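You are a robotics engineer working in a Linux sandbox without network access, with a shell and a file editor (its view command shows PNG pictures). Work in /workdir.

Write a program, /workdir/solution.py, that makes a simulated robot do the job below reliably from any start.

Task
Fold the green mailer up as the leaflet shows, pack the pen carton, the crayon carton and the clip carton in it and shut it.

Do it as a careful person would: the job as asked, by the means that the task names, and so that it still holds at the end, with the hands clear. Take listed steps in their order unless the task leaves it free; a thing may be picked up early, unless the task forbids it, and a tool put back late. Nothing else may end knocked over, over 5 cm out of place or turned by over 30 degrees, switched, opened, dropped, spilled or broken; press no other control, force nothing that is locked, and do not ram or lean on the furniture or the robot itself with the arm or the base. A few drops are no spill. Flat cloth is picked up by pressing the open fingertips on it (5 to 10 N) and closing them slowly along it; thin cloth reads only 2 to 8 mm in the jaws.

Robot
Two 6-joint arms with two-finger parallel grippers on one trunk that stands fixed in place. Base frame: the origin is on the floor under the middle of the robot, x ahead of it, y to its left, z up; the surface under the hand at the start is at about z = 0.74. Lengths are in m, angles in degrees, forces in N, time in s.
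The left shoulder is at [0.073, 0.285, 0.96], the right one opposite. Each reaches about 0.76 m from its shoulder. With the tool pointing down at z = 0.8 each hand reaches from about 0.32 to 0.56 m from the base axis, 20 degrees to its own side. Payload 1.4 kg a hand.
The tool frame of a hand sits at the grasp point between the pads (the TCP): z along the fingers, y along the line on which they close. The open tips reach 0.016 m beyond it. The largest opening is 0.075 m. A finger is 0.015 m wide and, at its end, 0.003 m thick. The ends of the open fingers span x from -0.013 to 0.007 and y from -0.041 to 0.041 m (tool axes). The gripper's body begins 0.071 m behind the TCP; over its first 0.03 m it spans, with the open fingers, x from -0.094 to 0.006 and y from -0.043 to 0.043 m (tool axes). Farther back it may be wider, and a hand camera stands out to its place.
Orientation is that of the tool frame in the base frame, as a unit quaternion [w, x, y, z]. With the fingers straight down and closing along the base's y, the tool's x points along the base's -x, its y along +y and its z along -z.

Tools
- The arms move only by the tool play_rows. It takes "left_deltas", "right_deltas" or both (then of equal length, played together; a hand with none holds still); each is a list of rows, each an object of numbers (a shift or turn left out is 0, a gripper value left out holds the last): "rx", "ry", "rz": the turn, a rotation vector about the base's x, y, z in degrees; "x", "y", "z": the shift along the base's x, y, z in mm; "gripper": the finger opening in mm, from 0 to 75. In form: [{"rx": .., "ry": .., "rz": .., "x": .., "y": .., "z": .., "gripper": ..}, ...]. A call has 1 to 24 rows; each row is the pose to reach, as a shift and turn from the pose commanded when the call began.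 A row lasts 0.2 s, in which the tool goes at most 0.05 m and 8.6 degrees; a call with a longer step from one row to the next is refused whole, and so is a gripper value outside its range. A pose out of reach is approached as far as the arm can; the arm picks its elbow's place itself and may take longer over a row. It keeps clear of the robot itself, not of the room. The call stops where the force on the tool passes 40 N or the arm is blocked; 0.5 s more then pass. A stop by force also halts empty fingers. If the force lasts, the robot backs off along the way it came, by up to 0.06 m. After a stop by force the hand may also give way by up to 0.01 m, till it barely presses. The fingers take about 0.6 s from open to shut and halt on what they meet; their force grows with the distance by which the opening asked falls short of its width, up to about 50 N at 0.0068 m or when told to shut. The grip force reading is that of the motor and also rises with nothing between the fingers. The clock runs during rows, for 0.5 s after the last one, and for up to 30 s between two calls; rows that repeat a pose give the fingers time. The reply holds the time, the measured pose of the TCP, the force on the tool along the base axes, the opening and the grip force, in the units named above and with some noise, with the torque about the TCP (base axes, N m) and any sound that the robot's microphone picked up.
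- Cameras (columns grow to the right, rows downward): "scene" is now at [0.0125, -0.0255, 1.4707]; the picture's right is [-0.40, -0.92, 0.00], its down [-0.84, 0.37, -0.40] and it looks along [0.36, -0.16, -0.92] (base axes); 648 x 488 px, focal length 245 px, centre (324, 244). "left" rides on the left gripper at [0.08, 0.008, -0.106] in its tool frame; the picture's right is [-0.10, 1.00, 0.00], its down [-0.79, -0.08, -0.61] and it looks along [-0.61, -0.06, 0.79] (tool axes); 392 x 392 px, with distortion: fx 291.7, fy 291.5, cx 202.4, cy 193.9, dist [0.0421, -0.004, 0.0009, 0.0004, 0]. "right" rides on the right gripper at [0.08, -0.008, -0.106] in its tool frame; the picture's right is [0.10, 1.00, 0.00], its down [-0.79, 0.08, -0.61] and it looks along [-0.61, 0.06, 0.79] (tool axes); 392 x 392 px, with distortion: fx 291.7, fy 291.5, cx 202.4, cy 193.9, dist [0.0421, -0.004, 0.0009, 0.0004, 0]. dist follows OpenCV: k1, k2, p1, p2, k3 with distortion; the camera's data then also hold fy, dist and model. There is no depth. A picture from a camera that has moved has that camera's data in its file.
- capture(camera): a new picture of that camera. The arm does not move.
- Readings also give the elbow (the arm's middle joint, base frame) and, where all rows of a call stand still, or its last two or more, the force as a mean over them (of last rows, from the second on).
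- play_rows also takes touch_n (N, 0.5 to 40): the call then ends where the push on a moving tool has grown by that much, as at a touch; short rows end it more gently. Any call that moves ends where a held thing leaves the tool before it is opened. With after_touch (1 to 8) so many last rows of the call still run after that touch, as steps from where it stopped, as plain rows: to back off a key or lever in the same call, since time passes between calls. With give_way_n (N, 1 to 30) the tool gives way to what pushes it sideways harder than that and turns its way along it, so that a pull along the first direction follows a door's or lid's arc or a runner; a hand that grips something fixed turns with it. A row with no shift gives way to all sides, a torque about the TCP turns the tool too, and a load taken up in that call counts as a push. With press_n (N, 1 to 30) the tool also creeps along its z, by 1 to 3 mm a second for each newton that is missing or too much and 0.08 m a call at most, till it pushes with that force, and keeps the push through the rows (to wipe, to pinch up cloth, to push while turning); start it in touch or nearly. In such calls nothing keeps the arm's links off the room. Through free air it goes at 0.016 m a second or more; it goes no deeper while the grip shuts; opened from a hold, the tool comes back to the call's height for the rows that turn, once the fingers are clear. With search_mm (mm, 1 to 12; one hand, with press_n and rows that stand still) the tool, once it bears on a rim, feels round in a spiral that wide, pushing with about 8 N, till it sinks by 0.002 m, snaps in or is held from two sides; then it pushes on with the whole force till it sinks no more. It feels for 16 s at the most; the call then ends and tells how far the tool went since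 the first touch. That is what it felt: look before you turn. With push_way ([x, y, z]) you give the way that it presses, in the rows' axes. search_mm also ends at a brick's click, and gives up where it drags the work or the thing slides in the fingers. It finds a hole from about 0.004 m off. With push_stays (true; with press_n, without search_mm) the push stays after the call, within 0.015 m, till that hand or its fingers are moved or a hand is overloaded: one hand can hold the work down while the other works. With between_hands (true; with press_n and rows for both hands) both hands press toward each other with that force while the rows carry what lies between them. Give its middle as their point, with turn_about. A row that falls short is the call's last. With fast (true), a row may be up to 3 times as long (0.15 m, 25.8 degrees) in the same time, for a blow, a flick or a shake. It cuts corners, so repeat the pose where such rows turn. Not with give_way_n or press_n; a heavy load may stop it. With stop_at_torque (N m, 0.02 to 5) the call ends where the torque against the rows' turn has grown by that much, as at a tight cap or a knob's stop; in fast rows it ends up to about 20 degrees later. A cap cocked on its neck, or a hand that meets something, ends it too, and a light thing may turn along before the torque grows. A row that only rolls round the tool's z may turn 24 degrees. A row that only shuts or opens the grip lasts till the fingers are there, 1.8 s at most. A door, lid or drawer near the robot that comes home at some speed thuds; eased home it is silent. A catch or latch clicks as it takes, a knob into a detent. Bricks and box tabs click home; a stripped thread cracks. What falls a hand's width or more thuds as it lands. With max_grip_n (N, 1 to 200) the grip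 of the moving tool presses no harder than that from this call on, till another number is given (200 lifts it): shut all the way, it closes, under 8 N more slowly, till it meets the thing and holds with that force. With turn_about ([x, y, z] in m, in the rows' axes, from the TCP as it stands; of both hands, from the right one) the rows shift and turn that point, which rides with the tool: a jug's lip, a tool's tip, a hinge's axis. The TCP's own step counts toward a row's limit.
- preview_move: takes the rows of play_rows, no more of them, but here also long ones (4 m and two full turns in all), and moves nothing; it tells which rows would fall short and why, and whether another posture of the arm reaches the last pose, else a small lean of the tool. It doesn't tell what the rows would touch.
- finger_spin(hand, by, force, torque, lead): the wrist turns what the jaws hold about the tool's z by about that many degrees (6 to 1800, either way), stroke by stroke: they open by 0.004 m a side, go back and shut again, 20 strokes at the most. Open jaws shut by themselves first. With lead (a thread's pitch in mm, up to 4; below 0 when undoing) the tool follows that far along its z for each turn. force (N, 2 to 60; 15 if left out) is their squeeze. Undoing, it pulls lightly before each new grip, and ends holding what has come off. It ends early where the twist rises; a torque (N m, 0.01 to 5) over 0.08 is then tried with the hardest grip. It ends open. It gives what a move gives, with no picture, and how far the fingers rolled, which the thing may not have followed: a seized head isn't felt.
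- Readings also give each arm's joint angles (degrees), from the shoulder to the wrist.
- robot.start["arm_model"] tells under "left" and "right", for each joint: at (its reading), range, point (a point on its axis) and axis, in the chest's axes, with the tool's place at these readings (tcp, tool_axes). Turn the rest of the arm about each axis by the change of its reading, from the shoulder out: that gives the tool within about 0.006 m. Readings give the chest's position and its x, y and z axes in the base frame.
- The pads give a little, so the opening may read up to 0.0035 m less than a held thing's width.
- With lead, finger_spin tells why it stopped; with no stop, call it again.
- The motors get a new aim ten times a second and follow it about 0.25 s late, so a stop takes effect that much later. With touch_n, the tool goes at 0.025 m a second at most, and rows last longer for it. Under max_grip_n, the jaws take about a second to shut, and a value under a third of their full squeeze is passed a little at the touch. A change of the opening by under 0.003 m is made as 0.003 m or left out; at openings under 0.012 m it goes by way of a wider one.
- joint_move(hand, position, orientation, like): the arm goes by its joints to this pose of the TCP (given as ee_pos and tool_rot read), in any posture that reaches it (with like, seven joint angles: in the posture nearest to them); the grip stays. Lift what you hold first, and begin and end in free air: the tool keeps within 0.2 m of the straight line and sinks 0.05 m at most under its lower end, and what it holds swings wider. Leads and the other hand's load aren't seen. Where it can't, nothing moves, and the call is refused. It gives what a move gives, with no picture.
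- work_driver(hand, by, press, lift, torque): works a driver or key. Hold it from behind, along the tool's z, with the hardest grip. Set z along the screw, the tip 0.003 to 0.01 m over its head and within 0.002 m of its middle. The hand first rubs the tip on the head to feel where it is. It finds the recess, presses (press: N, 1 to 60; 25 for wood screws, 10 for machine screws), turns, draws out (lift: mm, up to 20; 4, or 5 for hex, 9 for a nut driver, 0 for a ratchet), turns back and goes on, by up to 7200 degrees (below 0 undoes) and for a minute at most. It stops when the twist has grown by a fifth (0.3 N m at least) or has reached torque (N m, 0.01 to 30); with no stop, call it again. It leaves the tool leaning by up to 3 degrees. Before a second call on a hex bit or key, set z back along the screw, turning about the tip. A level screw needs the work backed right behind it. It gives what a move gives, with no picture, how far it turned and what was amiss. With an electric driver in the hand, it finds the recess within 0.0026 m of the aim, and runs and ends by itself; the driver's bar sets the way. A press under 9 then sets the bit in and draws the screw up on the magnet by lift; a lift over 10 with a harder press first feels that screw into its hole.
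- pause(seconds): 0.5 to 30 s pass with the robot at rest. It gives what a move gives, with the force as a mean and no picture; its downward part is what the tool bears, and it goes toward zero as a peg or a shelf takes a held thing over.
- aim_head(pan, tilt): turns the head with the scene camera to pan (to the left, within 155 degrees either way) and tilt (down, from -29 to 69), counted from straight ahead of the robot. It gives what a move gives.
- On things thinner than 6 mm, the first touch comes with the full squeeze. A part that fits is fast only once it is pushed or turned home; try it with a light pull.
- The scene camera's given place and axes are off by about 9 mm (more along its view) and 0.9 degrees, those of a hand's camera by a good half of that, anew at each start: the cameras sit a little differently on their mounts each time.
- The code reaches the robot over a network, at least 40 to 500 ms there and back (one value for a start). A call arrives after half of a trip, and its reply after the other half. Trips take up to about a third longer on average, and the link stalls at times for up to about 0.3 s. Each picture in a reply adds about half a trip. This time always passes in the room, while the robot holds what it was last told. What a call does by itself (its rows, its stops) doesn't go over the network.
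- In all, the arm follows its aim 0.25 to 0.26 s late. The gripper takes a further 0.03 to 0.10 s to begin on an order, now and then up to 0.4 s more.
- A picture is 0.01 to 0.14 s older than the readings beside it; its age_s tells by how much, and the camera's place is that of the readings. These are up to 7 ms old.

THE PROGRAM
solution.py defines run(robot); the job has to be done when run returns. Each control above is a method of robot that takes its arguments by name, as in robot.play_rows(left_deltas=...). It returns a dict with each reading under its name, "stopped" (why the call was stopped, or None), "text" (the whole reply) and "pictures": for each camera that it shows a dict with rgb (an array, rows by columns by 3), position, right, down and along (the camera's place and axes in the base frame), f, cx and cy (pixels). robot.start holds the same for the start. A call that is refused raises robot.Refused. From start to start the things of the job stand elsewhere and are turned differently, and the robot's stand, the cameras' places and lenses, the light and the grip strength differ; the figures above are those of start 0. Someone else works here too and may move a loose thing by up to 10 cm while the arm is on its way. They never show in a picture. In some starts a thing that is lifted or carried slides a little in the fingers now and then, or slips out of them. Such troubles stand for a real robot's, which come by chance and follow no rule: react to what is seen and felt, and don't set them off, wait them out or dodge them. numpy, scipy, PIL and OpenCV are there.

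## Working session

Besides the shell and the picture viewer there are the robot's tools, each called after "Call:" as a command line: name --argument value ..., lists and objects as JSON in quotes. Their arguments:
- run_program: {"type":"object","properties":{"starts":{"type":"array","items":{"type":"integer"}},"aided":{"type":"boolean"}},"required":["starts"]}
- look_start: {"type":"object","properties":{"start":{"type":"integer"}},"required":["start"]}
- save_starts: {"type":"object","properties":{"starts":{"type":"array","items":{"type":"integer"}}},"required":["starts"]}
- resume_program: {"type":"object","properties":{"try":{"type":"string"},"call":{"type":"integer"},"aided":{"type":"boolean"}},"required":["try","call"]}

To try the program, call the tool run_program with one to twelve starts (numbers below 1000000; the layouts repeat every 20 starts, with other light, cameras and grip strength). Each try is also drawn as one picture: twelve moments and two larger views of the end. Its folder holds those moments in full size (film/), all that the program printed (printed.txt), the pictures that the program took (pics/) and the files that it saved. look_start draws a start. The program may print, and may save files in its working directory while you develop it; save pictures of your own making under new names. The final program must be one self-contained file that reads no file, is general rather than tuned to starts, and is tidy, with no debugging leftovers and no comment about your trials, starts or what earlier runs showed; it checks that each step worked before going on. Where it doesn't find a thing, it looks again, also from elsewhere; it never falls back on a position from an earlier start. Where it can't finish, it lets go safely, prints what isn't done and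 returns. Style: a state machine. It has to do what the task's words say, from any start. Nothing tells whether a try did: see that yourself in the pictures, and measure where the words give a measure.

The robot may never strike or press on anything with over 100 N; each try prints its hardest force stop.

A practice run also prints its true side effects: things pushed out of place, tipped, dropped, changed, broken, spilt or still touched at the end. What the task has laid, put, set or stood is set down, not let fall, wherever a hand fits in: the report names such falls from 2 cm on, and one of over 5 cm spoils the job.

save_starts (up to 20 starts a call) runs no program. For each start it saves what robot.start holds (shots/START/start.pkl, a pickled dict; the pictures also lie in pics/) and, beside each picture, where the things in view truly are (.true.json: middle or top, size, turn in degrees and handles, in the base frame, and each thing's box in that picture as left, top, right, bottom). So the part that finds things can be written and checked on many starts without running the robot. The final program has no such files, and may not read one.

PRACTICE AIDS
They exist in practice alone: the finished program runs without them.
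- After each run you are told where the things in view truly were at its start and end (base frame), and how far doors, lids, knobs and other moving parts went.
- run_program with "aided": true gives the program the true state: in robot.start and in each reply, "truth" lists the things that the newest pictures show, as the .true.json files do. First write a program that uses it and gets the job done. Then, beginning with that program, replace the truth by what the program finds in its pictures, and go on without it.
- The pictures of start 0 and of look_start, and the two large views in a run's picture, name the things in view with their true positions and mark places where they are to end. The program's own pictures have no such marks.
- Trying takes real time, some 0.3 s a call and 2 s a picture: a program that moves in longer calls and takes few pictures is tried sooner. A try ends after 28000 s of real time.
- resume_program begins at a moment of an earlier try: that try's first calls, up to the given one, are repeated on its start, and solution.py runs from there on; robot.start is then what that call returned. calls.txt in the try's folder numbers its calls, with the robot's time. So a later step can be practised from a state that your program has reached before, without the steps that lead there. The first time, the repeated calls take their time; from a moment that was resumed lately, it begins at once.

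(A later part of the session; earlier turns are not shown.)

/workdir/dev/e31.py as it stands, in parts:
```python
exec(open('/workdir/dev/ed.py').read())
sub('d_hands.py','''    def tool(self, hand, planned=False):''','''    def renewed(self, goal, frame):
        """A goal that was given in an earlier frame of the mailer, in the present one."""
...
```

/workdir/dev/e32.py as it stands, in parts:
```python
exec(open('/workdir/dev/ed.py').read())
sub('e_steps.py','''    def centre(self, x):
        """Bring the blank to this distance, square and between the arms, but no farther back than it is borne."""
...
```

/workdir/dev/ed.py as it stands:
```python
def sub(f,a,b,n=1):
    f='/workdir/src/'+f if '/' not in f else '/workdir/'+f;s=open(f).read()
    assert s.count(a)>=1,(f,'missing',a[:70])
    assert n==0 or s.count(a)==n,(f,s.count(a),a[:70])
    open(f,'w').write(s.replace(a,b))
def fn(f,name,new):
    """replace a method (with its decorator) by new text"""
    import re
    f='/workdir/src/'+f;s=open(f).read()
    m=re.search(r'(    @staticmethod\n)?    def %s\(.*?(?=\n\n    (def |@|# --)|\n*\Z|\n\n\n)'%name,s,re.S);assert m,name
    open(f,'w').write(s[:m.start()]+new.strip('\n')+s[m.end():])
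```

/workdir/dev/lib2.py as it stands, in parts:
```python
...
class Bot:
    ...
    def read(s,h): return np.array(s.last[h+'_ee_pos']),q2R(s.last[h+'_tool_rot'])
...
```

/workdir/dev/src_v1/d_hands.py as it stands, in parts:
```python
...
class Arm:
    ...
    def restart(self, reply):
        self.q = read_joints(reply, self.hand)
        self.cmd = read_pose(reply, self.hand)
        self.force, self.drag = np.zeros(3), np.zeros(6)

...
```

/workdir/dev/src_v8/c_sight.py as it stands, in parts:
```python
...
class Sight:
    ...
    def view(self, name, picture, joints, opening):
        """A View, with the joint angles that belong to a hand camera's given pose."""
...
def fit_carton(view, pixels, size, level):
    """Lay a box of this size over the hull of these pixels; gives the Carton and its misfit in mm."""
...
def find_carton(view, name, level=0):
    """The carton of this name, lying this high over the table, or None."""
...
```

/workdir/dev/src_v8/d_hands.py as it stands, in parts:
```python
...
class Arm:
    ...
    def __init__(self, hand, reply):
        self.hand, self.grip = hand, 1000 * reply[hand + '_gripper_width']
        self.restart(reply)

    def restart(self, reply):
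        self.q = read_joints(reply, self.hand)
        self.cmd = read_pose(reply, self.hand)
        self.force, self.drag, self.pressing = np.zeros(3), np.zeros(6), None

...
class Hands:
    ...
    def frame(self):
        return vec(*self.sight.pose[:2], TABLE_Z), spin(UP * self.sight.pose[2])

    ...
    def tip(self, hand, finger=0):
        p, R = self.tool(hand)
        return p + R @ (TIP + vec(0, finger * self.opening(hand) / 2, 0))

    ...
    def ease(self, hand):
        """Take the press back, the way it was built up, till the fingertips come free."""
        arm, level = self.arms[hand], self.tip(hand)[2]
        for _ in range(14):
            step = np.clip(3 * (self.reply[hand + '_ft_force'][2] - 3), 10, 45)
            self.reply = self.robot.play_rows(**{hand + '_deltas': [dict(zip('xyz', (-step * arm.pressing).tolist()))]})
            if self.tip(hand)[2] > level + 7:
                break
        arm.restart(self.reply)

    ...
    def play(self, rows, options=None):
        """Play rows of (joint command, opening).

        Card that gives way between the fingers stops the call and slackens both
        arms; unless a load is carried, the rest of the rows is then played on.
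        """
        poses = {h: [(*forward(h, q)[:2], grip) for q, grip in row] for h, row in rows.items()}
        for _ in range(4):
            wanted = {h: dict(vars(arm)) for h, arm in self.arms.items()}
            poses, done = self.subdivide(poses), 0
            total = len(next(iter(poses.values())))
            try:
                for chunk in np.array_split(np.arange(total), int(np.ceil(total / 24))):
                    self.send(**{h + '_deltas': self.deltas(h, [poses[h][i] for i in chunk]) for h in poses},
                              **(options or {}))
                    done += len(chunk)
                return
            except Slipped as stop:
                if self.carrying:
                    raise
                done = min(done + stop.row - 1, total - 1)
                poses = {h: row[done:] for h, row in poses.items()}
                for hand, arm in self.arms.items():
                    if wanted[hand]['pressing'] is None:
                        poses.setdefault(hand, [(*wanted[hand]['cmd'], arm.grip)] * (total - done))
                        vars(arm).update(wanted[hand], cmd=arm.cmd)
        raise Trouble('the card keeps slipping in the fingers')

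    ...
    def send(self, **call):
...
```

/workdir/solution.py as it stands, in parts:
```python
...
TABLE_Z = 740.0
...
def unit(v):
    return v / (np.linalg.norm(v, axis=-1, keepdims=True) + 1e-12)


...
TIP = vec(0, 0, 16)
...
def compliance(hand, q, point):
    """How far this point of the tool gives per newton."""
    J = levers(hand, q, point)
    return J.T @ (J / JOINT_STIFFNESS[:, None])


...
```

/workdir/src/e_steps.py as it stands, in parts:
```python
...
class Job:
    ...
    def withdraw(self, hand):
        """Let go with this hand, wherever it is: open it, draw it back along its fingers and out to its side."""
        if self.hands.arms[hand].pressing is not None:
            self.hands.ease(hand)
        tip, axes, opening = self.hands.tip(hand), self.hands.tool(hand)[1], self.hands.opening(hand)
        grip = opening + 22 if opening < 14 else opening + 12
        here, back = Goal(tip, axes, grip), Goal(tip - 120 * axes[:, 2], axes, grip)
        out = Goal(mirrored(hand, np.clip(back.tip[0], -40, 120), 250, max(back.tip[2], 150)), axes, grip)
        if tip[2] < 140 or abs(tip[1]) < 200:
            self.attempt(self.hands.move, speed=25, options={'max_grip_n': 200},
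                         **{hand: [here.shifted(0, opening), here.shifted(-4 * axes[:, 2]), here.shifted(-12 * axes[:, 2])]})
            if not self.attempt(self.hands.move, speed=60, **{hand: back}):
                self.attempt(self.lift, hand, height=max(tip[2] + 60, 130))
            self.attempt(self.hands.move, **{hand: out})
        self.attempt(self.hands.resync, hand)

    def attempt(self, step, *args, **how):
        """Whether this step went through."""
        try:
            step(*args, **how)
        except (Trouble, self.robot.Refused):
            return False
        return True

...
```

```bash
cd /workdir; cat src/c_sight.py
```

```text
# -------------------------------------------------------------------- seeing

FINGER = vec([8, -1, 18], [8, 5, 18], [0, -1, 18], [8, -1, -62], [8, 30, -62], [-70, -1, -62], [-70, 20, -62])


class View:
    """One picture, with the pose of its camera as last estimated."""

    def __init__(self, name, picture, joints=None, opening=0):
        self.name, self.joints, self.opening = name, joints, opening
        self.rgb = cv2.GaussianBlur(np.asarray(picture['rgb'], np.float32), (0, 0), 0.6)
        self.focal = vec(picture['f'], picture.get('fy', picture['f']))
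        self.centre = vec(picture['cx'], picture['cy'])
        self.k1, self.k2 = picture['dist'][:2] if 'dist' in picture else (0, 0)
        axes = np.c_[picture['right'], picture['down'], picture['along']]
        self.given = Rotation.from_matrix(axes).as_matrix(), 1000 * vec(*picture['position'])
        self.R, self.eye = self.given
        self.slack = np.zeros(6)
        r, g, b = self.rgb.transpose(2, 0, 1)
        self.light = (r + g + b) / 3
        self.green = (g - (2 * r + b) / 3) / (r + g + b + 20)

    def project(self, points):
        local = (points - self.eye) @ self.R
        xy = local[..., :2] / np.maximum(local[..., 2:], 1)
        r2 = np.minimum((xy ** 2).sum(-1, keepdims=True), 3)
        return xy * (1 + self.k1 * r2 + self.k2 * r2 ** 2) * self.focal + self.centre

    def rays(self, pixels):
        bent = xy = (pixels - self.centre) / self.focal
        for _ in range(3):
            r2 = np.minimum((xy ** 2).sum(-1, keepdims=True), 3)
            xy = bent / (1 + self.k1 * r2 + self.k2 * r2 ** 2)
        return np.concatenate([xy, np.ones_like(xy[..., :1])], -1) @ self.R.T

    def meet(self, pixels, height):
        """Where the rays through these pixels come down to this height."""
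        rays = self.rays(pixels)
        return self.eye + rays * ((height - self.eye[2]) / np.minimum(rays[..., 2:], -1e-3))

    def inside(self, pixels, margin=0):
        size = vec(*self.light.shape[::-1])
        return ((pixels > margin) & (pixels < size - 1 - margin)).all(-1)

    @staticmethod
    def sample(image, pixels):
        return map_coordinates(image, [pixels[..., 1], pixels[..., 0]], order=1, mode='nearest')


class Sight:
    """Joint estimate of the cameras' and arms' errors and of the mailer's state.

    The mailer's outline is matched to the pictures. That calibrates the robot
    while the blank lies flat, and afterwards tracks its pose and its creases.
    """
    SCENE, POSE, FOLDS = slice(0, 6), slice(30, 33), slice(33, 33 + len(HINGES))
    JOINTS = {'left': slice(6, 12), 'right': slice(18, 24)}
    MOUNT = {'left': slice(12, 18), 'right': slice(24, 30)}
    SLACK = np.r_[[1.5] * 3, np.radians([0.4] * 3)]
    GREEN = 0.045

    def __init__(self, start):
        arm = np.r_[np.radians([1.2, 3, 3, 3.5, 2, 2.5]), [5] * 3, np.radians([0.5] * 3)]
        spread = np.r_[[8] * 3, np.radians([0.7] * 3), arm, arm, 1, 1, 0.01, [0.05] * len(HINGES)]
        self.x, self.cov = np.zeros(len(spread)), np.diag(spread ** 2)
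        self.mount = {}
        for hand in HANDS:
            R_cam, eye = View(hand, start['pictures'][hand]).given
            p, R = read_pose(start, hand)
            self.mount[hand] = R.T @ R_cam, R.T @ (eye - p)

    @property
    def pose(self):
        return self.x[self.POSE]

    @property
    def angles(self):
        return dict(zip(HINGES, self.x[self.FOLDS]))

    def shape(self):
        return Shape(self.pose, self.angles)

    def offsets(self, hand):
        return self.x[self.JOINTS[hand]]

    def reset(self, index, value, spread):
        self.x[index] = value
        self.cov[index, :] = self.cov[:, index] = 0
        self.cov[index, index] = spread ** 2

    def expect(self, angles, spread):
        for name, angle in angles.items():
            self.reset(self.FOLDS.start + HINGES.index(name), angle, spread)

    def loosen(self, pose):
        for i, spread in enumerate((15, 15, 0.1)):
            self.reset(self.POSE.start + i, pose[i], spread)

    def view(self, name, picture, joints, opening):
        """A View, with the joint angles that belong to a hand camera's given pose."""
        view = View(name, picture, dict(joints), opening)
        if name in HANDS:
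            R = view.given[0] @ self.mount[name][0].T
            view.joints[name] = inverse(name, view.given[1] - R @ self.mount[name][1], R, joints[name])[0]
        self.place(view)
        view.mask = self.hidden(view)
        return view

    def place(self, view):
        """Set the view's camera pose; return its twists by state and by slack."""
        twists = np.zeros((len(self.x), 6))
        if view.name == 'scene':
            e = self.x[self.SCENE]
            view.R, view.eye = spin(e[3:]) @ view.given[0], view.given[1] + e[:3]
            twists[self.SCENE] = np.vstack([twist_along(np.eye(3)), twist_about(np.eye(3), view.eye)])
            return twists, np.zeros((6, 6))
        hand, e = view.name, self.x[self.MOUNT[view.name]]
        p, R, points, axes = forward(hand, view.joints[hand] + self.offsets(hand))
        p, R = p + view.slack[:3], spin(view.slack[3:]) @ R
        view.R, view.eye = R @ spin(e[3:]) @ self.mount[hand][0], p + R @ (self.mount[hand][1] + e[:3])
        view.tool = p, R
        twists[self.JOINTS[hand]] = twist_about(axes, points)
        twists[self.MOUNT[hand]] = np.vstack([twist_along(R.T), twist_about(R.T, view.eye)])
        return twists, np.vstack([twist_along(np.eye(3)), twist_about(np.eye(3), p)])

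    def hidden(self, view):
        """Mask of the pixels in which the arms may stand."""
        mask = np.zeros(view.light.shape, np.uint8)
        for hand in HANDS:
            p, R, joints, _ = forward(hand, view.joints[hand] + self.offsets(hand))
            if hand == view.name:
                for side in (-1, 1):
                    finger = (FINGER + (0, view.opening / 2, 0)) * (1, side, 1)
                    cv2.fillConvexPoly(mask, cv2.convexHull(np.int32(view.project(p + finger @ R.T))), 1)
                mask[int(view.project(p + R @ vec(6, 0, -60))[1]):] = 1
                continue
            links = [(joints[1], joints[2], 55), (joints[2], joints[3], 50), (joints[3], joints[4], 45),
                     (joints[4], p + R @ vec(-44, 0, -85), 52), (p + R @ vec(-30, 0, -60), p, 22),
                     (p + R @ vec(0, 0, -100), p + R @ vec(80, 0, -106), 18)]
            for a, b, radius in links:
                for point in np.linspace(a, b, 14):
                    depth = (point - view.eye) @ view.R[:, 2]
                    if depth > 60:
                        at = np.clip(view.project(point), -2000, 2000).astype(int)
                        cv2.circle(mask, tuple(at.tolist()), int(view.focal[0] * radius / depth), 1, -1)
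        return mask

    # -- matching the outline

    def match(self, view, shape, reach):
        """Look for the mailer's edges within `reach` mm of where the shape puts them.

        An edge shows as a step from green to the ground, or, where green lies
        behind it, as the light line of the cut board. Gives, per edge point in
        view: its panel, the miss in px (nan if none is found), and the miss's
        gradient by a twist of that point.
        """
        points, out, normal = shape.edges()
        pixels, sight_line = view.project(points), points - view.eye
        depth = sight_line @ view.R[:, 2]
        tangent = unit(view.project(points + np.cross(normal, out)) - pixels)
        across = tangent @ vec([0, 1], [-1, 0])
        slope = np.stack([((view.project(points + e) - pixels) * across).sum(1) for e in np.eye(3)], 1)
        sign = np.sign((slope * out).sum(1))[:, None]
        across, slope = across * sign, slope * sign
        lean = (slope * normal).sum(1)
        rim = np.abs(lean) * BOARD / 2

        def covered(index, px):
            return shape.hit(view.eye, view.rays(pixels[index] + px[index, None] * across[index]))[0] >= 0
        keep = np.flatnonzero(view.inside(pixels, 5) & (depth > 60))
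        keep = keep[view.mask[pixels[keep, 1].astype(int), pixels[keep, 0].astype(int)] == 0]
        keep = keep[covered(keep, -rim - 2)]
        near, far = covered(keep, rim + 1.5), covered(keep, rim + 4)
        cut = keep[near & far & EDGE_CUT[keep] & ((unit(sight_line) * out).sum(1)[keep] < -0.4) & (out[keep, 2] > 0.2)]
        cut = cut[shape.hit(view.eye, unit(sight_line[cut]))[1] > np.linalg.norm(sight_line[cut], axis=1) - 4]
        keep = np.r_[keep[~near & ~far], cut]
        if not len(keep):
            return np.zeros(0, int), np.zeros(0), np.zeros((0, 6))
        is_cut, rim = np.isin(keep, cut)[:, None], rim[keep]
        limit = np.clip(reach * view.focal[0] / depth[keep], 2, 40)
        steps = np.arange(-np.ceil(limit.max()) - 1, limit.max() + 1.5, 0.5)
        line = pixels[keep, None] + steps[None, :, None] * across[keep, None]

        def along(image, shift):
            return view.sample(image, line + np.reshape(shift, (-1, 1, 1)) * across[keep, None])
        red = view.rgb[..., 0]
        step = (along(view.light, rim + 0.6) - along(view.light, rim - 0.6))
        ridge = ((along(red, -0.6 * rim) + along(red, 0.6 * rim)) / 2
                 - np.maximum(along(red, -rim - 1.6), along(red, rim + 1.6)))
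        strength = np.where(is_cut, ridge, step)
        plausible = ((along(view.green, -rim - 2) > self.GREEN) & ((along(view.green, rim + 2) > self.GREEN) == is_cut)
                     & (np.abs(steps) <= limit[:, None]) & view.inside(line, 3))
        best = np.clip(np.argmax(strength * plausible, 1), 1, len(steps) - 2)
        rows = np.arange(len(keep))
        a, b, c = (strength[rows, best + k] for k in (-1, 0, 1))
        found = plausible[rows, best] & (b > 5) & (b >= a) & (b >= c)
        miss = steps[best] + 0.25 * (a - c) / np.minimum(a - 2 * b + c, -1e-6)
        return EDGE_PANEL[keep], np.where(found, miss, np.nan), np.hstack([slope, np.cross(points, slope)])[keep]

    def fit(self, views, reaches=(20, 14, 10, 7, 5, 4, 3, 3)):
        """Update the estimate from these views; gives the share of outline that fits."""
        n, prior = len(self.x), self.x.copy()
        weight = np.zeros((n + 6 * len(views),) * 2)
        weight[:n, :n] = np.linalg.inv(self.cov)
        weight[n:, n:] = np.diag(np.tile(self.SLACK, len(views)) ** -2)
        for view in views:
            self.place(view)
            view.mask = self.hidden(view)
        for reach in reaches:
            shape = self.shape()
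            pose_twists, fold_twists = shape.twists()
            H = weight.copy()
            g = weight @ np.r_[prior - self.x, -np.ravel([v.slack for v in views])]
            self.fitting, self.sought = np.zeros((2, len(NAMES)))
            for k, view in enumerate(views):
                twists, slack_twists = self.place(view)
                panel, miss, wrench = self.match(view, shape, reach)
                scale = np.maximum(np.linalg.norm(wrench[:, :3], axis=1) * reach / 4, 0.4)
                self.sought += np.bincount(panel, minlength=len(NAMES))
                self.fitting += np.bincount(panel, np.abs(miss) < 2 * scale, len(NAMES))
                w = np.nan_to_num(1 / (1 + (miss / scale) ** 2) / (2 * scale) ** 2)
                J = np.zeros((len(miss), len(H)))
                J[:, :n] = -wrench @ twists.T
                J[:, n + 6 * k:n + 6 * k + 6] = -wrench @ slack_twists.T
                J[:, self.POSE] = wrench @ pose_twists.T
                J[:, self.FOLDS] = wrench @ fold_twists.T * CARRIERS[panel]
                H += J.T @ (J * w[:, None])
                g += J.T @ (w * np.nan_to_num(miss))
            step = np.linalg.solve(H, g)
            self.x += step[:n]
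            for k, view in enumerate(views):
                view.slack += step[n + 6 * k:n + 6 * k + 6]
        self.cov = np.linalg.inv(H)[:n, :n]
        for view in views:
            self.place(view)
        return self.fitting.sum() / max(self.sought.sum(), 30)

    def best_fit(self, views, guesses, spread):
        """Fit from each guess of hinge angles, and keep the one that explains the views best."""
        before, results = (self.x, self.cov), []
        for guess in guesses:
            self.x, self.cov = before[0].copy(), before[1].copy()
            for view in views:
                view.slack = np.zeros(6)
            self.expect(guess, spread)
            share = self.fit(views)
            results.append((1.6 * self.fitting.sum() - 0.6 * self.sought.sum(), share, self.x, self.cov))
        _, share, self.x, self.cov = max(results, key=lambda result: result[0])
        return share

    def track(self, views, guesses, spread):
        """Follow the mailer to where the views show it, the first being the scene's.

        If it is not where it was, search the table. If that fails too, the estimate stays.
        """
        self.loosen(self.pose.copy())
        before = self.x.copy(), self.cov.copy()
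        share = self.best_fit(views, guesses, spread)
        if share < 0.55:
            near = share, self.x, self.cov
            self.x, self.cov = before[0].copy(), before[1].copy()
            self.expect(guesses[0], spread)
            unmoved = 0, self.x.copy(), self.cov.copy()
            self.place(views[0])
            self.loosen(self.search(views[0], self.pose[2] + np.radians(np.arange(-36, 37, 6)))[1])
            share = self.best_fit(views, guesses, spread)
            if share < max(0.5, near[0] + 0.1):
                share, self.x, self.cov = near if near[0] > 0.35 else unmoved
        return share

    def scan(self, views, hinges):
        """Guess the angles of these hinges one after the other, without relying on their estimates."""
        self.loosen(self.pose.copy())
        x, cov, guess = self.x.copy(), self.cov.copy(), {}
        for hinge in hinges:
            self.best_fit(views, [{**guess, hinge: angle} for angle in range(-32 if 'ear' in hinge else -10, 105, 22)], 8)
            guess[hinge] = self.angles[hinge]
            self.x, self.cov = x.copy(), cov.copy()
        return guess

    def search(self, view, yaws, cell=4.0):
        """Coarse pose of the mailer, by laying its outline over the table's green."""
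        xs, ys = np.meshgrid(np.arange(-100, 1000, cell), np.arange(-700, 700, cell), indexing='ij')
        grid = np.stack([xs, ys, np.full_like(xs, TABLE_Z)], -1)
        pixels = view.project(grid)
        light, green = view.sample(view.light, pixels), view.sample(view.green, pixels) > self.GREEN
        seen = view.inside(pixels) & (view.sample(view.mask, pixels) == 0)
        bare = ~green & (light > 0.6 * np.percentile(light[seen], 85))
        evidence = np.float32(seen * (green * 1.0 - bare))
        rays, pad, best = grid.reshape(-1, 3) - view.eye, 60, (-np.inf, None)
        for yaw in yaws:
            cover = Shape((*self.pose[:2], yaw), self.angles).hit(view.eye, rays)[0] >= 0
            score = cv2.matchTemplate(np.pad(evidence, pad), np.float32(cover.reshape(xs.shape)), cv2.TM_CCORR)
            shift = (vec(*np.unravel_index(score.argmax(), score.shape)) - pad) * cell
            best = max(best, (score.max() / cover.sum(), vec(*self.pose[:2] + shift, yaw)), key=lambda b: b[0])
        return best

    def fit_fingertips(self, hand, views, opening):
        """Correct a hand camera's mount by where its own fingertips show."""
        view = views[0]
        image = np.median([v.rgb[..., 1] for v in views], 0)
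        self.place(view)
        tips = np.array([view.tool[0] + view.tool[1] @ vec(5, s * (opening / 2 + 1.5), 16) for s in (-1, 1)])
        seen = [find_fingertip(image, guess) for guess in view.project(tips)]
        if any(pixel is None for pixel in seen):
            return False
        prior, part = self.x.copy(), self.MOUNT[hand]
        for _ in range(3):
            twists = self.place(view)[0][part]
            J = np.zeros((4, len(self.x)))
            for i, tw in enumerate(twists):
                moved = tips - 1e-3 * (tw[:3] + np.cross(tw[3:], tips))
                J[:, part.start + i] = (view.project(moved) - view.project(tips)).ravel() / 1e-3
            miss = (seen - view.project(tips)).ravel() + J @ (self.x - prior)
            gain = self.cov @ J.T @ np.linalg.inv(J @ self.cov @ J.T + 0.6 ** 2 * np.eye(4))
            self.x = prior + gain @ miss
        self.cov -= gain @ J @ self.cov
        return True


def find_fingertip(image, guess, half=34):
    """The upper end of the dark finger near a guessed pixel, or None."""
    x0, y0 = np.round(guess).astype(int) - half
    window = cv2.resize(np.float32(image[y0:y0 + 2 * half + 12, x0:x0 + 2 * half]), None, fx=4, fy=4)
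    ground, finger = np.median(window[:half * 2]), np.percentile(window, 4)
    _, labels, stats, _ = cv2.connectedComponentsWithStats(np.uint8(window < (ground + finger) / 2))
    rooted = [i for i in np.unique(labels[-1]) if i and stats[i, cv2.CC_STAT_TOP] > 0]
    if not rooted or ground - finger < 15:
        return None
    rows, cols = np.nonzero(labels == max(rooted, key=lambda i: stats[i, cv2.CC_STAT_AREA]))
    top = rows < rows.min() + 8
    return vec(x0, y0) + (vec(cols[top].mean(), rows.min()) + 0.5) / 4 - 0.5


CARTONS = {'pen': (150, 45, 16), 'crayon': (95, 52, 16), 'clip': (62, 40, 18)}
CARTON_HUES = {'pen': (233, 14), 'crayon': (22, 9), 'clip': (0, 11)}


def carton_colour(view, name):
    """Mask of the pixels in this carton's colour, with the table's tint taken out."""
    pale = view.rgb.min(2)
    white = np.median(view.rgb[(pale >= np.percentile(pale, 70)) & (pale <= np.percentile(pale, 92))], 0) + 1
    hue, saturation, value = cv2.split(cv2.cvtColor(np.float32(view.rgb * white.mean() / white), cv2.COLOR_RGB2HSV))
    middle, width = CARTON_HUES[name]
    mask = np.uint8((np.abs((hue - middle + 180) % 360 - 180) < width) & (saturation > 0.4) & (value > 32))
    return cv2.morphologyEx(mask, cv2.MORPH_OPEN, np.ones((3, 3))) if view.name in HANDS else mask


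class Carton:
    """A carton that lies on a face: its middle, the heading of its length, and its size as it lies."""

    def __init__(self, centre, heading, size):
        self.centre, self.heading, self.size = centre, heading, vec(*size)

    def on_edge(self):
        return self.size[2] > self.size[1]

    def corners(self):
        signs = np.array([(i, j, k) for i in (-1, 1) for j in (-1, 1) for k in (-1, 1)])
        return self.centre + (signs * self.size / 2) @ spin(UP * self.heading).T


def fit_carton(view, pixels, size, level):
    """Lay a box of this size over the hull of these pixels; gives the Carton and its misfit in mm."""
    height = TABLE_Z + level + size[2] / 2
    ground = view.meet(pixels, height)[:, :2]
    (x, y), (a, b), angle = cv2.minAreaRect(np.float32(ground))
    heading = np.radians(angle + 90 * (b > a))
    turns = np.arange(24) * np.pi / 12
    along = np.diff(view.project(vec([x, y, height], [x + np.cos(heading), y + np.sin(heading), height])), axis=0)[0]
    turns += np.arctan2(along[1], along[0])
    ways = np.c_[np.cos(turns), np.sin(turns)]
    ends = pixels[np.argmax(pixels @ ways.T, 0)]
    open_to_view = view.inside(ends + 2 * ways, 1) & (view.sample(view.mask, ends + 2 * ways) == 0)
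    if open_to_view.sum() < 15:
        return None, np.inf
    ways, extent = ways[open_to_view], (ends * ways).sum(1)[open_to_view]
    mm = np.linalg.norm(vec(x, y, height) - view.eye) / view.focal[0]

    def misses(p):
        outline = view.project(Carton(vec(p[0], p[1], height), p[2], size).corners())
        return np.r_[(outline @ ways.T).max(0) - extent - p[3], 2 * (p[3] - 0.8)]
    best = least_squares(misses, [x, y, heading, 0.8], loss='soft_l1', x_scale=[1, 1, 0.02, 0.3])
    return Carton(vec(*best.x[:2], height), best.x[2], size), mm * np.sqrt(np.mean(best.fun ** 2))


def find_carton(view, name, level=0):
    """The carton of this name, lying this high over the table, or None."""
    length, width, height = CARTONS[name]
    rows, cols = np.nonzero(carton_colour(view, name))
    pixels = np.c_[cols, rows].astype(float)
    ground = view.meet(pixels, TABLE_Z + level + height / 2)[:, :2]
    near = (np.abs(ground - (480, 0)) < (400, 750)).all(1)
    pixels, cells = pixels[near], np.int32((ground[near] - (80, -750)) / 4)
    plan = np.zeros((201, 376), np.uint8)
    plan[cells[:, 0], cells[:, 1]] = 1
    labels = cv2.connectedComponents(cv2.dilate(plan, np.ones((9, 9))))[1][cells[:, 0], cells[:, 1]]
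    best, least = None, 3.5
    for label in np.flatnonzero(np.bincount(labels) >= 25):
        for size, doubt in (((length, width, height), 0), ((length, height, width), 1)):
            carton, misfit = fit_carton(view, pixels[labels == label], size, level)
            if misfit + doubt < least:
                best, least = carton, misfit + doubt
    view.misfit = least  # DEV
    return best
```

```bash
cd /workdir; cat > /tmp/e1.py <<'EOF'
exec(open('/workdir/dev/ed.py').read())
sub('d_hands.py',"""        self.hand, self.grip = hand, 1000 * reply[hand + '_gripper_width']
""","""        self.hand, self.grip, self.pressing = hand, 1000 * reply[hand + '_gripper_width'], None
""")
sub('d_hands.py',"self.force, self.drag, self.pressing = np.zeros(3), np.zeros(6), None","self.force, self.drag = np.zeros(3), np.zeros(6)")
fn('d_hands.py','press','''
    def press(self, hand, force):
        """From a light touch, build up this force at the fingertips and keep it."""
        arm, force = self.arms[hand], self.frame()[1] @ force
        give = compliance(hand, arm.q, TIP) @ force
        way = arm.pressing = unit(give)
        for _ in range(1 + int(np.linalg.norm(give) > 105)):
            self.send(press_n=float(way @ force), push_way=way.tolist(), push_stays=True, **{hand + '_deltas': [{}] * 16})
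''')
sub('d_hands.py',"""        arm, level = self.arms[hand], self.tip(hand)[2]
        for _ in range(14):
""","""        arm, level = self.arms[hand], self.tip(hand)[2]
        way, arm.pressing = arm.pressing, None
        for _ in range(14):
""")
sub('d_hands.py',"(-step * arm.pressing)","(-step * way)")
sub('d_hands.py',"if wanted[hand]['pressing'] is None:","if arm.pressing is None:")
sub('e_steps.py',"""        if self.hands.arms[hand].pressing is not None:
            self.hands.ease(hand)
""","""        if self.hands.arms[hand].pressing is not None:
            self.attempt(self.hands.ease, hand)
""")
sub('c_sight.py',"def fit_carton(view, pixels, size, level):","def fit_carton(view, pixels, size):")
sub('c_sight.py',"height = TABLE_Z + level + size[2] / 2","height = TABLE_Z + size[2] / 2")
sub('c_sight.py','''def find_carton(view, name, level=0):
    """The carton of this name, lying this high over the table, or None."""''','''def find_carton(view, name):
    """The carton of this name where it lies on the table, or None."""''')
sub('c_sight.py',"TABLE_Z + level + height / 2","TABLE_Z + height / 2")
sub('c_sight.py',"size, level)","size)")
sub('c_sight.py',"    view.misfit = least  # DEV\n","")
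EOF
python3 /tmp/e1.py; grep -n "press(" src/*.py; python3 dev/mk2.py full; python3 -m pyflakes solution.py 2>&1 | head
```

```text
src/d_hands.py:137:    def press(self, hand, force):
src/e_steps.py:148:        self.hands.press(hand, vec(*brace, -force))
src/f_walls.py:99:        self.hands.press('right', vec(6, 0, -19))
python3.13: No module named pyflakes
```

Call:
run_program --starts '[1009,1012,1013,1014,1015,1016,1017,1018,1019,1001]' --aided true

```text
start 1009: the program ran to its end; ended at 961 s after 571 calls; force stops 0; side effects: none; picture: runs/104_start1009/film.png
truly, at the start (base frame, m): green mailer middle [0.443, -0.155, 0.741], turned -96.0 degrees; pen carton middle [0.658, 0.149, 0.748], turned -81.0 degrees; green mailer inside top [0.447, -0.155, 0.743], turned -96.0 degrees; crayon carton middle [0.446, 0.18, 0.748], turned -109.0 degrees; clip carton middle [0.455, -0.49, 0.749], turned -90.0 degrees; green mailer left front ear middle [0.364, -0.021, 0.741], turned to -0.0 degrees (shut 90.0, open 0.0); green mailer right front ear middle [0.34, -0.27, 0.741], turned to -0.0 degrees (shut 90.0, open 0.0); green mailer front wall middle [0.351, -0.146, 0.741], turned to 0.0 degrees (shut 90.0, open 0.0); green mailer right outer wall middle [0.43, -0.294, 0.741], turned to -0.0 degrees (shut 90.0, open 0.0); green mailer left wall top middle [0.461, 0.024, 0.741], turned to 0.0 degrees (shut 90.0, open 0.0); green mailer left outer wall middle [0.457, -0.015, 0.741], turned to -0.0 degrees (shut 90.0, open 0.0); green mailer left inner wall middle [0.464, 0.063, 0.741], turned to 0.0 degrees (shut 90.0, open 0.0); green mailer right wall top middle [0.426, -0.334, 0.741], turned to 0.0 degrees (shut 90.0, open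 0.0); green mailer right inner wall middle [0.422, -0.373, 0.741], turned to 0.0 degrees (shut 90.0, open 0.0); green mailer right back ear middle [0.522, -0.288, 0.741], turned to 0.0 degrees (shut 90.0, open 0.0); green mailer back wall middle [0.536, -0.164, 0.741], turned to -0.0 degrees (shut 90.0, open 0.0)
truly, at the end (base frame, m): green mailer middle [0.368, -0.039, 0.741], turned -87.0 degrees; green mailer right wall top middle [0.374, -0.139, 0.815], turned to 89.1 degrees (shut 90.0, open 0.0); green mailer left wall top middle [0.363, 0.061, 0.815], turned to 85.3 degrees (shut 90.0, open 0.0); green mailer right outer wall middle [0.374, -0.142, 0.778], turned to 89.6 degrees (shut 90.0, open 0.0); green mailer left outer wall middle [0.363, 0.065, 0.778], turned to 89.6 degrees (shut 90.0, open 0.0); green mailer right inner wall middle [0.374, -0.135, 0.779], turned to 90.4 degrees (shut 90.0, open 0.0); green mailer left inner wall middle [0.363, 0.058, 0.779], turned to 94.1 degrees (shut 90.0, open 0.0); green mailer right lid wing middle [0.375, -0.129, 0.785], turned to 92.7 degrees (shut 90.0, open 0.0); green mailer lid middle [0.369, -0.039, 0.812], turned to 91.3 degrees (shut 90.0, open 0.0); green mailer front wall middle [0.312, -0.042, 0.778], turned to 89.3 degrees (shut 90.0, open 0.0); green mailer tuck flap middle [0.315, -0.042, 0.777], turned to 88.4 degrees (shut 90.0, open 0.0); green mailer back wall middle [0.424, -0.036, 0.778], turned to 91.0 degrees (shut 90.0, open 0.0); yellow t-shirt middle [0.578, 0.479, 0.772], its own corners (two of the hem, then the upper outer ends) [[0.499, 0.475, 0.741], [0.571, 0.483, 0.741], [0.627, 0.381, 0.741], [0.523, 0.556, 0.741]], the middle of its top edge [0.662, 0.457, 0.745], 21%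 lying open; sealed card mailer middle [0.642, -0.52, 0.744], turned -93.0 degrees
truly, parts that move: green mailer left front ear turns from 90 (shut) to 0 (open) degrees: -0 at the start, -66.1 to 172 on the way, 89.5 at the end; green mailer right front ear turns from 90 (shut) to 0 (open) degrees: -0 at the start, -66.1 to 172 on the way, 89.6 at the end; green mailer front wall turns from 90 (shut) to 0 (open) degrees: 0 at the start, 0 to 157.1 on the way, 89.3 at the end; green mailer right outer wall turns from 90 (shut) to 0 (open) degrees: -0 at the start, -0 to 90.6 on the way, 89.6 at the end; green mailer left wall top turns from 90 (shut) to 0 (open) degrees: 0 at the start, -0.1 to 98.7 on the way, 85.3 at the end; green mailer left outer wall turns from 90 (shut) to 0 (open) degrees: -0 at the start, -0 to 90.5 on the way, 89.6 at the end; green mailer left inner wall turns from 90 (shut) to 0 (open) degrees: 0 at the start, -0.1 to 110.7 on the way, 94.1 at the end; green mailer right wall top turns from 90 (shut) to 0 (open) degrees: 0 at the start, 0 to 98.8 on the way, 89.1 at the end
The mailer is folded, packed and shut.
END 571 bw=91 fw=89 lfe=90 liw=94 llw=92 low=90 lwt=85 lid=91 rfe=90 riw=90 rlw=93 row=90 rwt=89 tf=88 @368,-39,3

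start 1012: the program ran to its end; ended at 872 s after 539 calls; force stops 0; side effects: none; picture: runs/104_start1012/film.png
truly, at the start (base frame, m): green mailer middle [0.339, -0.076, 0.741], turned -98.0 degrees; pen carton middle [0.523, 0.197, 0.748], turned -97.0 degrees; green mailer inside top [0.343, -0.077, 0.743], turned -98.0 degrees; crayon carton middle [0.385, 0.24, 0.748], turned -90.0 degrees; clip carton middle [0.381, -0.432, 0.749], turned -85.0 degrees; green mailer left wall top middle [0.363, 0.102, 0.741], turned to 0.0 degrees (shut 90.0, open 0.0); green mailer left inner wall middle [0.368, 0.141, 0.741], turned to 0.0 degrees (shut 90.0, open 0.0); green mailer left outer wall middle [0.357, 0.063, 0.741], turned to -0.0 degrees (shut 90.0, open 0.0); green mailer left front ear middle [0.265, 0.06, 0.741], turned to -0.0 degrees (shut 90.0, open 0.0); green mailer left back ear middle [0.446, 0.036, 0.741], turned to 0.0 degrees (shut 90.0, open 0.0); green mailer right outer wall middle [0.32, -0.215, 0.741], turned to -0.0 degrees (shut 90.0, open 0.0); green mailer front wall middle [0.247, -0.064, 0.741], turned to 0.0 degrees (shut 90.0, open 0.0); green mailer right front ear middle [0.231, -0.188, 0.741], turned to -0.0 degrees (shut 90.0, open 0.0); green mailer right wall top middle [0.315, -0.254, 0.741], turned to 0.0 degrees (shut 90.0, open 0.0); green mailer back wall middle [0.431, -0.089, 0.741], turned to -0.0 degrees (shut 90.0, open 0.0); green mailer right back ear middle [0.413, -0.213, 0.741], turned to 0.0 degrees (shut 90.0, open 0.0)
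truly, at the end (base frame, m): green mailer middle [0.382, -0.038, 0.741], turned -83.0 degrees; green mailer left wall top middle [0.369, 0.061, 0.815], turned to 89.0 degrees (shut 90.0, open 0.0); green mailer right wall top middle [0.395, -0.137, 0.815], turned to 88.6 degrees (shut 90.0, open 0.0); green mailer left outer wall middle [0.368, 0.065, 0.778], turned to 89.6 degrees (shut 90.0, open 0.0); green mailer right outer wall middle [0.395, -0.141, 0.778], turned to 89.6 degrees (shut 90.0, open 0.0); green mailer left lid wing middle [0.372, 0.054, 0.785], turned to 89.9 degrees (shut 90.0, open 0.0); green mailer right inner wall middle [0.394, -0.134, 0.779], turned to 90.8 degrees (shut 90.0, open 0.0); green mailer left inner wall middle [0.369, 0.058, 0.779], turned to 90.4 degrees (shut 90.0, open 0.0); green mailer right lid wing middle [0.395, -0.128, 0.785], turned to 91.9 degrees (shut 90.0, open 0.0); green mailer lid middle [0.382, -0.038, 0.812], turned to 91.4 degrees (shut 90.0, open 0.0); green mailer front wall middle [0.325, -0.045, 0.778], turned to 89.3 degrees (shut 90.0, open 0.0); green mailer back wall middle [0.437, -0.031, 0.778], turned to 91.0 degrees (shut 90.0, open 0.0); sealed card mailer middle [0.561, -0.471, 0.744], turned -99.0 degrees; yellow t-shirt middle [0.478, 0.529, 0.772], its own corners (two of the hem, then the upper outer ends) [[0.399, 0.525, 0.741], [0.471, 0.533, 0.741], [0.527, 0.431, 0.741], [0.423, 0.606, 0.741]], the middle of its top edge [0.562, 0.507, 0.745], 21% lying open
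truly, parts that move: green mailer left wall top turns from 90 (shut) to 0 (open) degrees: 0 at the start, 0 to 98.5 on the way, 89 at the end; green mailer left inner wall turns from 90 (shut) to 0 (open) degrees: 0 at the start, -0.1 to 95.4 on the way, 90.4 at the end; green mailer left outer wall turns from 90 (shut) to 0 (open) degrees: -0 at the start, -0 to 90.5 on the way, 89.6 at the end; green mailer left front ear turns from 90 (shut) to 0 (open) degrees: -0 at the start, -51.3 to 172 on the way, 89.5 at the end; green mailer left back ear turns from 90 (shut) to 0 (open) degrees: 0 at the start, -3.5 to 172 on the way, 89.5 at the end; green mailer right outer wall turns from 90 (shut) to 0 (open) degrees: -0 at the start, -0.1 to 90.6 on the way, 89.6 at the end; green mailer front wall turns from 90 (shut) to 0 (open) degrees: 0 at the start, 0 to 153.6 on the way, 89.3 at the end; green mailer right front ear turns from 90 (shut) to 0 (open) degrees: -0 at the start, -51.3 to 172 on the way, 89.6 at the end
The mailer is folded, packed and shut.
END 539 bw=91 fw=89 lfe=90 liw=90 llw=90 low=90 lwt=89 lid=91 rfe=90 riw=91 rlw=92 row=90 rwt=89 tf=88 @382,-38,7

start 1013: the program ran to its end; ended at 771 s after 574 calls; force stops 0; side effects: none; picture: runs/104_start1013/film.png
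truly, at the start (base frame, m): green mailer middle [0.344, 0.01, 0.741], turned -90.0 degrees; pen carton middle [0.496, 0.235, 0.748], turned -101.0 degrees; green mailer inside top [0.348, 0.01, 0.743], turned -90.0 degrees; crayon carton middle [0.382, 0.333, 0.748], turned -97.0 degrees; clip carton middle [0.391, -0.336, 0.749], turned -61.0 degrees; green mailer left wall top middle [0.344, 0.189, 0.741], turned to 0.0 degrees (shut 90.0, open 0.0); green mailer right outer wall middle [0.344, -0.13, 0.741], turned to -0.0 degrees (shut 90.0, open 0.0); green mailer left outer wall middle [0.344, 0.15, 0.741], turned to -0.0 degrees (shut 90.0, open 0.0); green mailer left inner wall middle [0.344, 0.229, 0.741], turned to 0.0 degrees (shut 90.0, open 0.0); green mailer right front ear middle [0.253, -0.116, 0.741], turned to -0.0 degrees (shut 90.0, open 0.0); green mailer right wall top middle [0.345, -0.17, 0.741], turned to 0.0 degrees (shut 90.0, open 0.0); green mailer left back ear middle [0.436, 0.135, 0.741], turned to 0.0 degrees (shut 90.0, open 0.0); green mailer right inner wall middle [0.345, -0.21, 0.741], turned to 0.0 degrees (shut 90.0, open 0.0); green mailer left front ear middle [0.253, 0.135, 0.741], turned to -0.0 degrees (shut 90.0, open 0.0); green mailer right back ear middle [0.436, -0.116, 0.741], turned to 0.0 degrees (shut 90.0, open 0.0); green mailer front wall middle [0.252, 0.01, 0.741], turned to 0.0 degrees (shut 90.0, open 0.0)
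truly, at the end (base frame, m): green mailer left wall top middle [0.356, 0.068, 0.815], turned to 88.8 degrees (shut 90.0, open 0.0); green mailer right wall top middle [0.395, -0.129, 0.815], turned to 88.7 degrees (shut 90.0, open 0.0); green mailer left outer wall middle [0.355, 0.071, 0.778], turned to 89.6 degrees (shut 90.0, open 0.0); green mailer left lid wing middle [0.359, 0.06, 0.785], turned to 89.2 degrees (shut 90.0, open 0.0); green mailer right outer wall middle [0.395, -0.132, 0.778], turned to 89.6 degrees (shut 90.0, open 0.0); green mailer left inner wall middle [0.356, 0.064, 0.779], turned to 90.6 degrees (shut 90.0, open 0.0); green mailer right inner wall middle [0.394, -0.125, 0.779], turned to 90.7 degrees (shut 90.0, open 0.0); green mailer right lid wing middle [0.395, -0.12, 0.785], turned to 90.9 degrees (shut 90.0, open 0.0); green mailer lid middle [0.375, -0.03, 0.812], turned to 91.4 degrees (shut 90.0, open 0.0); green mailer front wall middle [0.319, -0.042, 0.778], turned to 89.3 degrees (shut 90.0, open 0.0); green mailer back wall middle [0.43, -0.02, 0.778], turned to 91.0 degrees (shut 90.0, open 0.0); sealed card mailer middle [0.57, -0.402, 0.744], turned -85.0 degrees; yellow t-shirt middle [0.478, 0.629, 0.772], its own corners (two of the hem, then the upper outer ends) [[0.399, 0.625, 0.741], [0.471, 0.633, 0.741], [0.527, 0.531, 0.741], [0.423, 0.706, 0.741]], the middle of its top edge [0.562, 0.607, 0.745], 21% lying open
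truly, parts that move: green mailer left wall top turns from 90 (shut) to 0 (open) degrees: 0 at the start, 0 to 98.4 on the way, 88.8 at the end; green mailer right outer wall turns from 90 (shut) to 0 (open) degrees: -0 at the start, -0 to 90.7 on the way, 89.6 at the end; green mailer left outer wall turns from 90 (shut) to 0 (open) degrees: -0 at the start, -1 to 90.4 on the way, 89.6 at the end; green mailer left inner wall turns from 90 (shut) to 0 (open) degrees: 0 at the start, 0 to 96.9 on the way, 90.6 at the end; green mailer right front ear turns from 90 (shut) to 0 (open) degrees: -0 at the start, -54.9 to 172 on the way, 89.5 at the end; green mailer right wall top turns from 90 (shut) to 0 (open) degrees: 0 at the start, 0 to 98.9 on the way, 88.7 at the end; green mailer left back ear turns from 90 (shut) to 0 (open) degrees: 0 at the start, -2.8 to 172 on the way, 89.5 at the end; green mailer right inner wall turns from 90 (shut) to 0 (open) degrees: 0 at the start, 0 to 101.9 on the way, 90.7 at the end
Trouble in "left side": the left outer wall stands at only 0 degrees
The mailer is folded, packed and shut.
END 574 bw=91 fw=89 lfe=90 liw=91 llw=89 low=90 lwt=89 lid=91 rfe=90 riw=91 rlw=91 row=90 rwt=89 tf=88 @375,-31,11

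start 1014: the program ran to its end; ended at 851 s after 552 calls; force stops 0; side effects: none; picture: runs/104_start1014/film.png
truly, at the start (base frame, m): green mailer middle [0.297, -0.086, 0.741], turned -106.0 degrees; pen carton middle [0.503, 0.195, 0.748], turned -121.0 degrees; green mailer inside top [0.3, -0.087, 0.743], turned -106.0 degrees; crayon carton middle [0.379, 0.233, 0.748], turned -99.0 degrees; clip carton middle [0.37, -0.437, 0.749], turned -91.0 degrees; green mailer right back ear middle [0.351, -0.231, 0.741], turned to 0.0 degrees (shut 90.0, open 0.0); green mailer left inner wall middle [0.356, 0.125, 0.741], turned to 0.0 degrees (shut 90.0, open 0.0); green mailer left wall top middle [0.345, 0.087, 0.741], turned to 0.0 degrees (shut 90.0, open 0.0); green mailer left outer wall middle [0.334, 0.049, 0.741], turned to -0.0 degrees (shut 90.0, open 0.0); green mailer back wall middle [0.386, -0.111, 0.741], turned to -0.0 degrees (shut 90.0, open 0.0); green mailer right outer wall middle [0.259, -0.221, 0.741], turned to -0.0 degrees (shut 90.0, open 0.0); green mailer left front ear middle [0.242, 0.059, 0.741], turned to -0.0 degrees (shut 90.0, open 0.0); green mailer right lid wing middle [0.442, -0.25, 0.741], turned to 0.0 degrees (shut 90.0, open 0.0); green mailer right wall top middle [0.248, -0.259, 0.741], turned to 0.0 degrees (shut 90.0, open 0.0); green mailer lid middle [0.474, -0.136, 0.741], turned to -0.0 degrees (shut 90.0, open 0.0); green mailer right inner wall middle [0.237, -0.297, 0.741], turned to 0.0 degrees (shut 90.0, open 0.0)
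truly, at the end (base frame, m): green mailer middle [0.363, -0.038, 0.741], turned -87.0 degrees; green mailer right wall top middle [0.368, -0.138, 0.815], turned to 87.7 degrees (shut 90.0, open 0.0); green mailer left wall top middle [0.358, 0.062, 0.815], turned to 87.3 degrees (shut 90.0, open 0.0); green mailer right outer wall middle [0.369, -0.141, 0.778], turned to 89.6 degrees (shut 90.0, open 0.0); green mailer left outer wall middle [0.358, 0.065, 0.778], turned to 89.6 degrees (shut 90.0, open 0.0); green mailer right lid wing middle [0.37, -0.13, 0.785], turned to 90.4 degrees (shut 90.0, open 0.0); green mailer right inner wall middle [0.368, -0.134, 0.779], turned to 91.7 degrees (shut 90.0, open 0.0); green mailer left lid wing middle [0.361, 0.054, 0.785], turned to 89.7 degrees (shut 90.0, open 0.0); green mailer left inner wall middle [0.359, 0.058, 0.779], turned to 92.1 degrees (shut 90.0, open 0.0); green mailer lid middle [0.364, -0.038, 0.812], turned to 91.3 degrees (shut 90.0, open 0.0); green mailer front wall middle [0.307, -0.041, 0.778], turned to 89.3 degrees (shut 90.0, open 0.0); green mailer back wall middle [0.419, -0.035, 0.778], turned to 91.0 degrees (shut 90.0, open 0.0); sealed card mailer middle [0.571, -0.468, 0.744], turned -89.0 degrees; yellow t-shirt middle [0.478, 0.529, 0.772], its own corners (two of the hem, then the upper outer ends) [[0.399, 0.525, 0.741], [0.471, 0.533, 0.741], [0.527, 0.431, 0.741], [0.423, 0.606, 0.741]], the middle of its top edge [0.562, 0.507, 0.745], 21% lying open
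truly, parts that move: green mailer right back ear turns from 90 (shut) to 0 (open) degrees: 0 at the start, -2.3 to 172 on the way, 89.5 at the end; green mailer left inner wall turns from 90 (shut) to 0 (open) degrees: 0 at the start, -0.1 to 105.7 on the way, 92.1 at the end; green mailer left wall top turns from 90 (shut) to 0 (open) degrees: 0 at the start, -0.1 to 98.6 on the way, 87.3 at the end; green mailer left outer wall turns from 90 (shut) to 0 (open) degrees: -0 at the start, -0 to 90.5 on the way, 89.6 at the end; green mailer back wall turns from 90 (shut) to 0 (open) degrees: -0 at the start, -0.4 to 135.8 on the way, 91 at the end; green mailer right outer wall turns from 90 (shut) to 0 (open) degrees: -0 at the start, -0 to 90.6 on the way, 89.6 at the end; green mailer left front ear turns from 90 (shut) to 0 (open) degrees: -0 at the start, -69.1 to 172 on the way, 89.5 at the end; green mailer right lid wing turns from 90 (shut) to 0 (open) degrees: 0 at the start, 0 to 167.2 on the way, 90.4 at the end
The mailer is folded, packed and shut.
END 552 bw=91 fw=89 lfe=90 liw=92 llw=90 low=90 lwt=87 lid=91 rfe=90 riw=92 rlw=90 row=90 rwt=88 tf=88 @363,-38,3

start 1015: the program ran to its end; ended at 775 s after 560 calls; force stops 0; side effects: none; picture: runs/104_start1015/film.png
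truly, at the start (base frame, m): green mailer middle [0.338, -0.034, 0.741], turned -83.0 degrees; pen carton middle [0.5, 0.227, 0.748], turned -115.0 degrees; green mailer inside top [0.342, -0.034, 0.743], turned -83.0 degrees; crayon carton middle [0.373, 0.29, 0.748], turned -94.0 degrees; clip carton middle [0.347, -0.385, 0.749], turned -87.0 degrees; green mailer left inner wall middle [0.31, 0.183, 0.741], turned to 0.0 degrees (shut 90.0, open 0.0); green mailer left wall top middle [0.315, 0.144, 0.741], turned to 0.0 degrees (shut 90.0, open 0.0); green mailer right front ear middle [0.263, -0.17, 0.741], turned to -0.0 degrees (shut 90.0, open 0.0); green mailer right outer wall middle [0.356, -0.173, 0.741], turned to -0.0 degrees (shut 90.0, open 0.0); green mailer left outer wall middle [0.32, 0.105, 0.741], turned to -0.0 degrees (shut 90.0, open 0.0); green mailer front wall middle [0.246, -0.046, 0.741], turned to 0.0 degrees (shut 90.0, open 0.0); green mailer left back ear middle [0.412, 0.102, 0.741], turned to 0.0 degrees (shut 90.0, open 0.0); green mailer right wall top middle [0.361, -0.212, 0.741], turned to 0.0 degrees (shut 90.0, open 0.0); green mailer right back ear middle [0.445, -0.146, 0.741], turned to 0.0 degrees (shut 90.0, open 0.0); green mailer right inner wall middle [0.366, -0.251, 0.741], turned to 0.0 degrees (shut 90.0, open 0.0); green mailer back wall middle [0.43, -0.022, 0.741], turned to -0.0 degrees (shut 90.0, open 0.0)
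truly, at the end (base frame, m): green mailer middle [0.367, -0.041, 0.741], turned -87.0 degrees; green mailer left wall top middle [0.361, 0.059, 0.815], turned to 85.4 degrees (shut 90.0, open 0.0); green mailer right wall top middle [0.373, -0.141, 0.815], turned to 87.6 degrees (shut 90.0, open 0.0); green mailer left outer wall middle [0.36, 0.062, 0.778], turned to 89.6 degrees (shut 90.0, open 0.0); green mailer right outer wall middle [0.373, -0.145, 0.778], turned to 89.6 degrees (shut 90.0, open 0.0); green mailer left inner wall middle [0.361, 0.055, 0.779], turned to 94.0 degrees (shut 90.0, open 0.0); green mailer right lid wing middle [0.374, -0.133, 0.785], turned to 90.0 degrees (shut 90.0, open 0.0); green mailer right inner wall middle [0.373, -0.138, 0.779], turned to 91.9 degrees (shut 90.0, open 0.0); green mailer lid middle [0.367, -0.041, 0.812], turned to 91.4 degrees (shut 90.0, open 0.0); green mailer front wall middle [0.31, -0.045, 0.778], turned to 89.3 degrees (shut 90.0, open 0.0); green mailer back wall middle [0.422, -0.038, 0.778], turned to 91.0 degrees (shut 90.0, open 0.0); sealed card mailer middle [0.605, -0.467, 0.744], turned -91.0 degrees; yellow t-shirt middle [0.478, 0.579, 0.772], its own corners (two of the hem, then the upper outer ends) [[0.399, 0.575, 0.741], [0.471, 0.583, 0.741], [0.527, 0.481, 0.741], [0.423, 0.656, 0.741]], the middle of its top edge [0.562, 0.557, 0.745], 21% lying open
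truly, parts that move: green mailer left inner wall turns from 90 (shut) to 0 (open) degrees: 0 at the start, -0.1 to 111.2 on the way, 94 at the end; green mailer left wall top turns from 90 (shut) to 0 (open) degrees: 0 at the start, -0.1 to 98.2 on the way, 85.4 at the end; green mailer right front ear turns from 90 (shut) to 0 (open) degrees: -0 at the start, -55.3 to 172 on the way, 89.5 at the end; green mailer right outer wall turns from 90 (shut) to 0 (open) degrees: -0 at the start, -0 to 90.7 on the way, 89.6 at the end; green mailer left outer wall turns from 90 (shut) to 0 (open) degrees: -0 at the start, -0 to 90.5 on the way, 89.6 at the end; green mailer front wall turns from 90 (shut) to 0 (open) degrees: 0 at the start, 0 to 154.6 on the way, 89.3 at the end; green mailer left back ear turns from 90 (shut) to 0 (open) degrees: 0 at the start, -2.6 to 172 on the way, 89.5 at the end; green mailer right wall top turns from 90 (shut) to 0 (open) degrees: 0 at the start, -0.1 to 98.5 on the way, 87.6 at the end
The mailer is folded, packed and shut.
END 560 bw=91 fw=89 lfe=90 liw=94 llw=89 low=90 lwt=85 lid=91 riw=92 rlw=90 row=90 rwt=88 tf=88 @367,-41,3

start 1016: the program ran to its end; ended at 749 s after 551 calls; force stops 0; side effects: none; picture: runs/104_start1016/film.png
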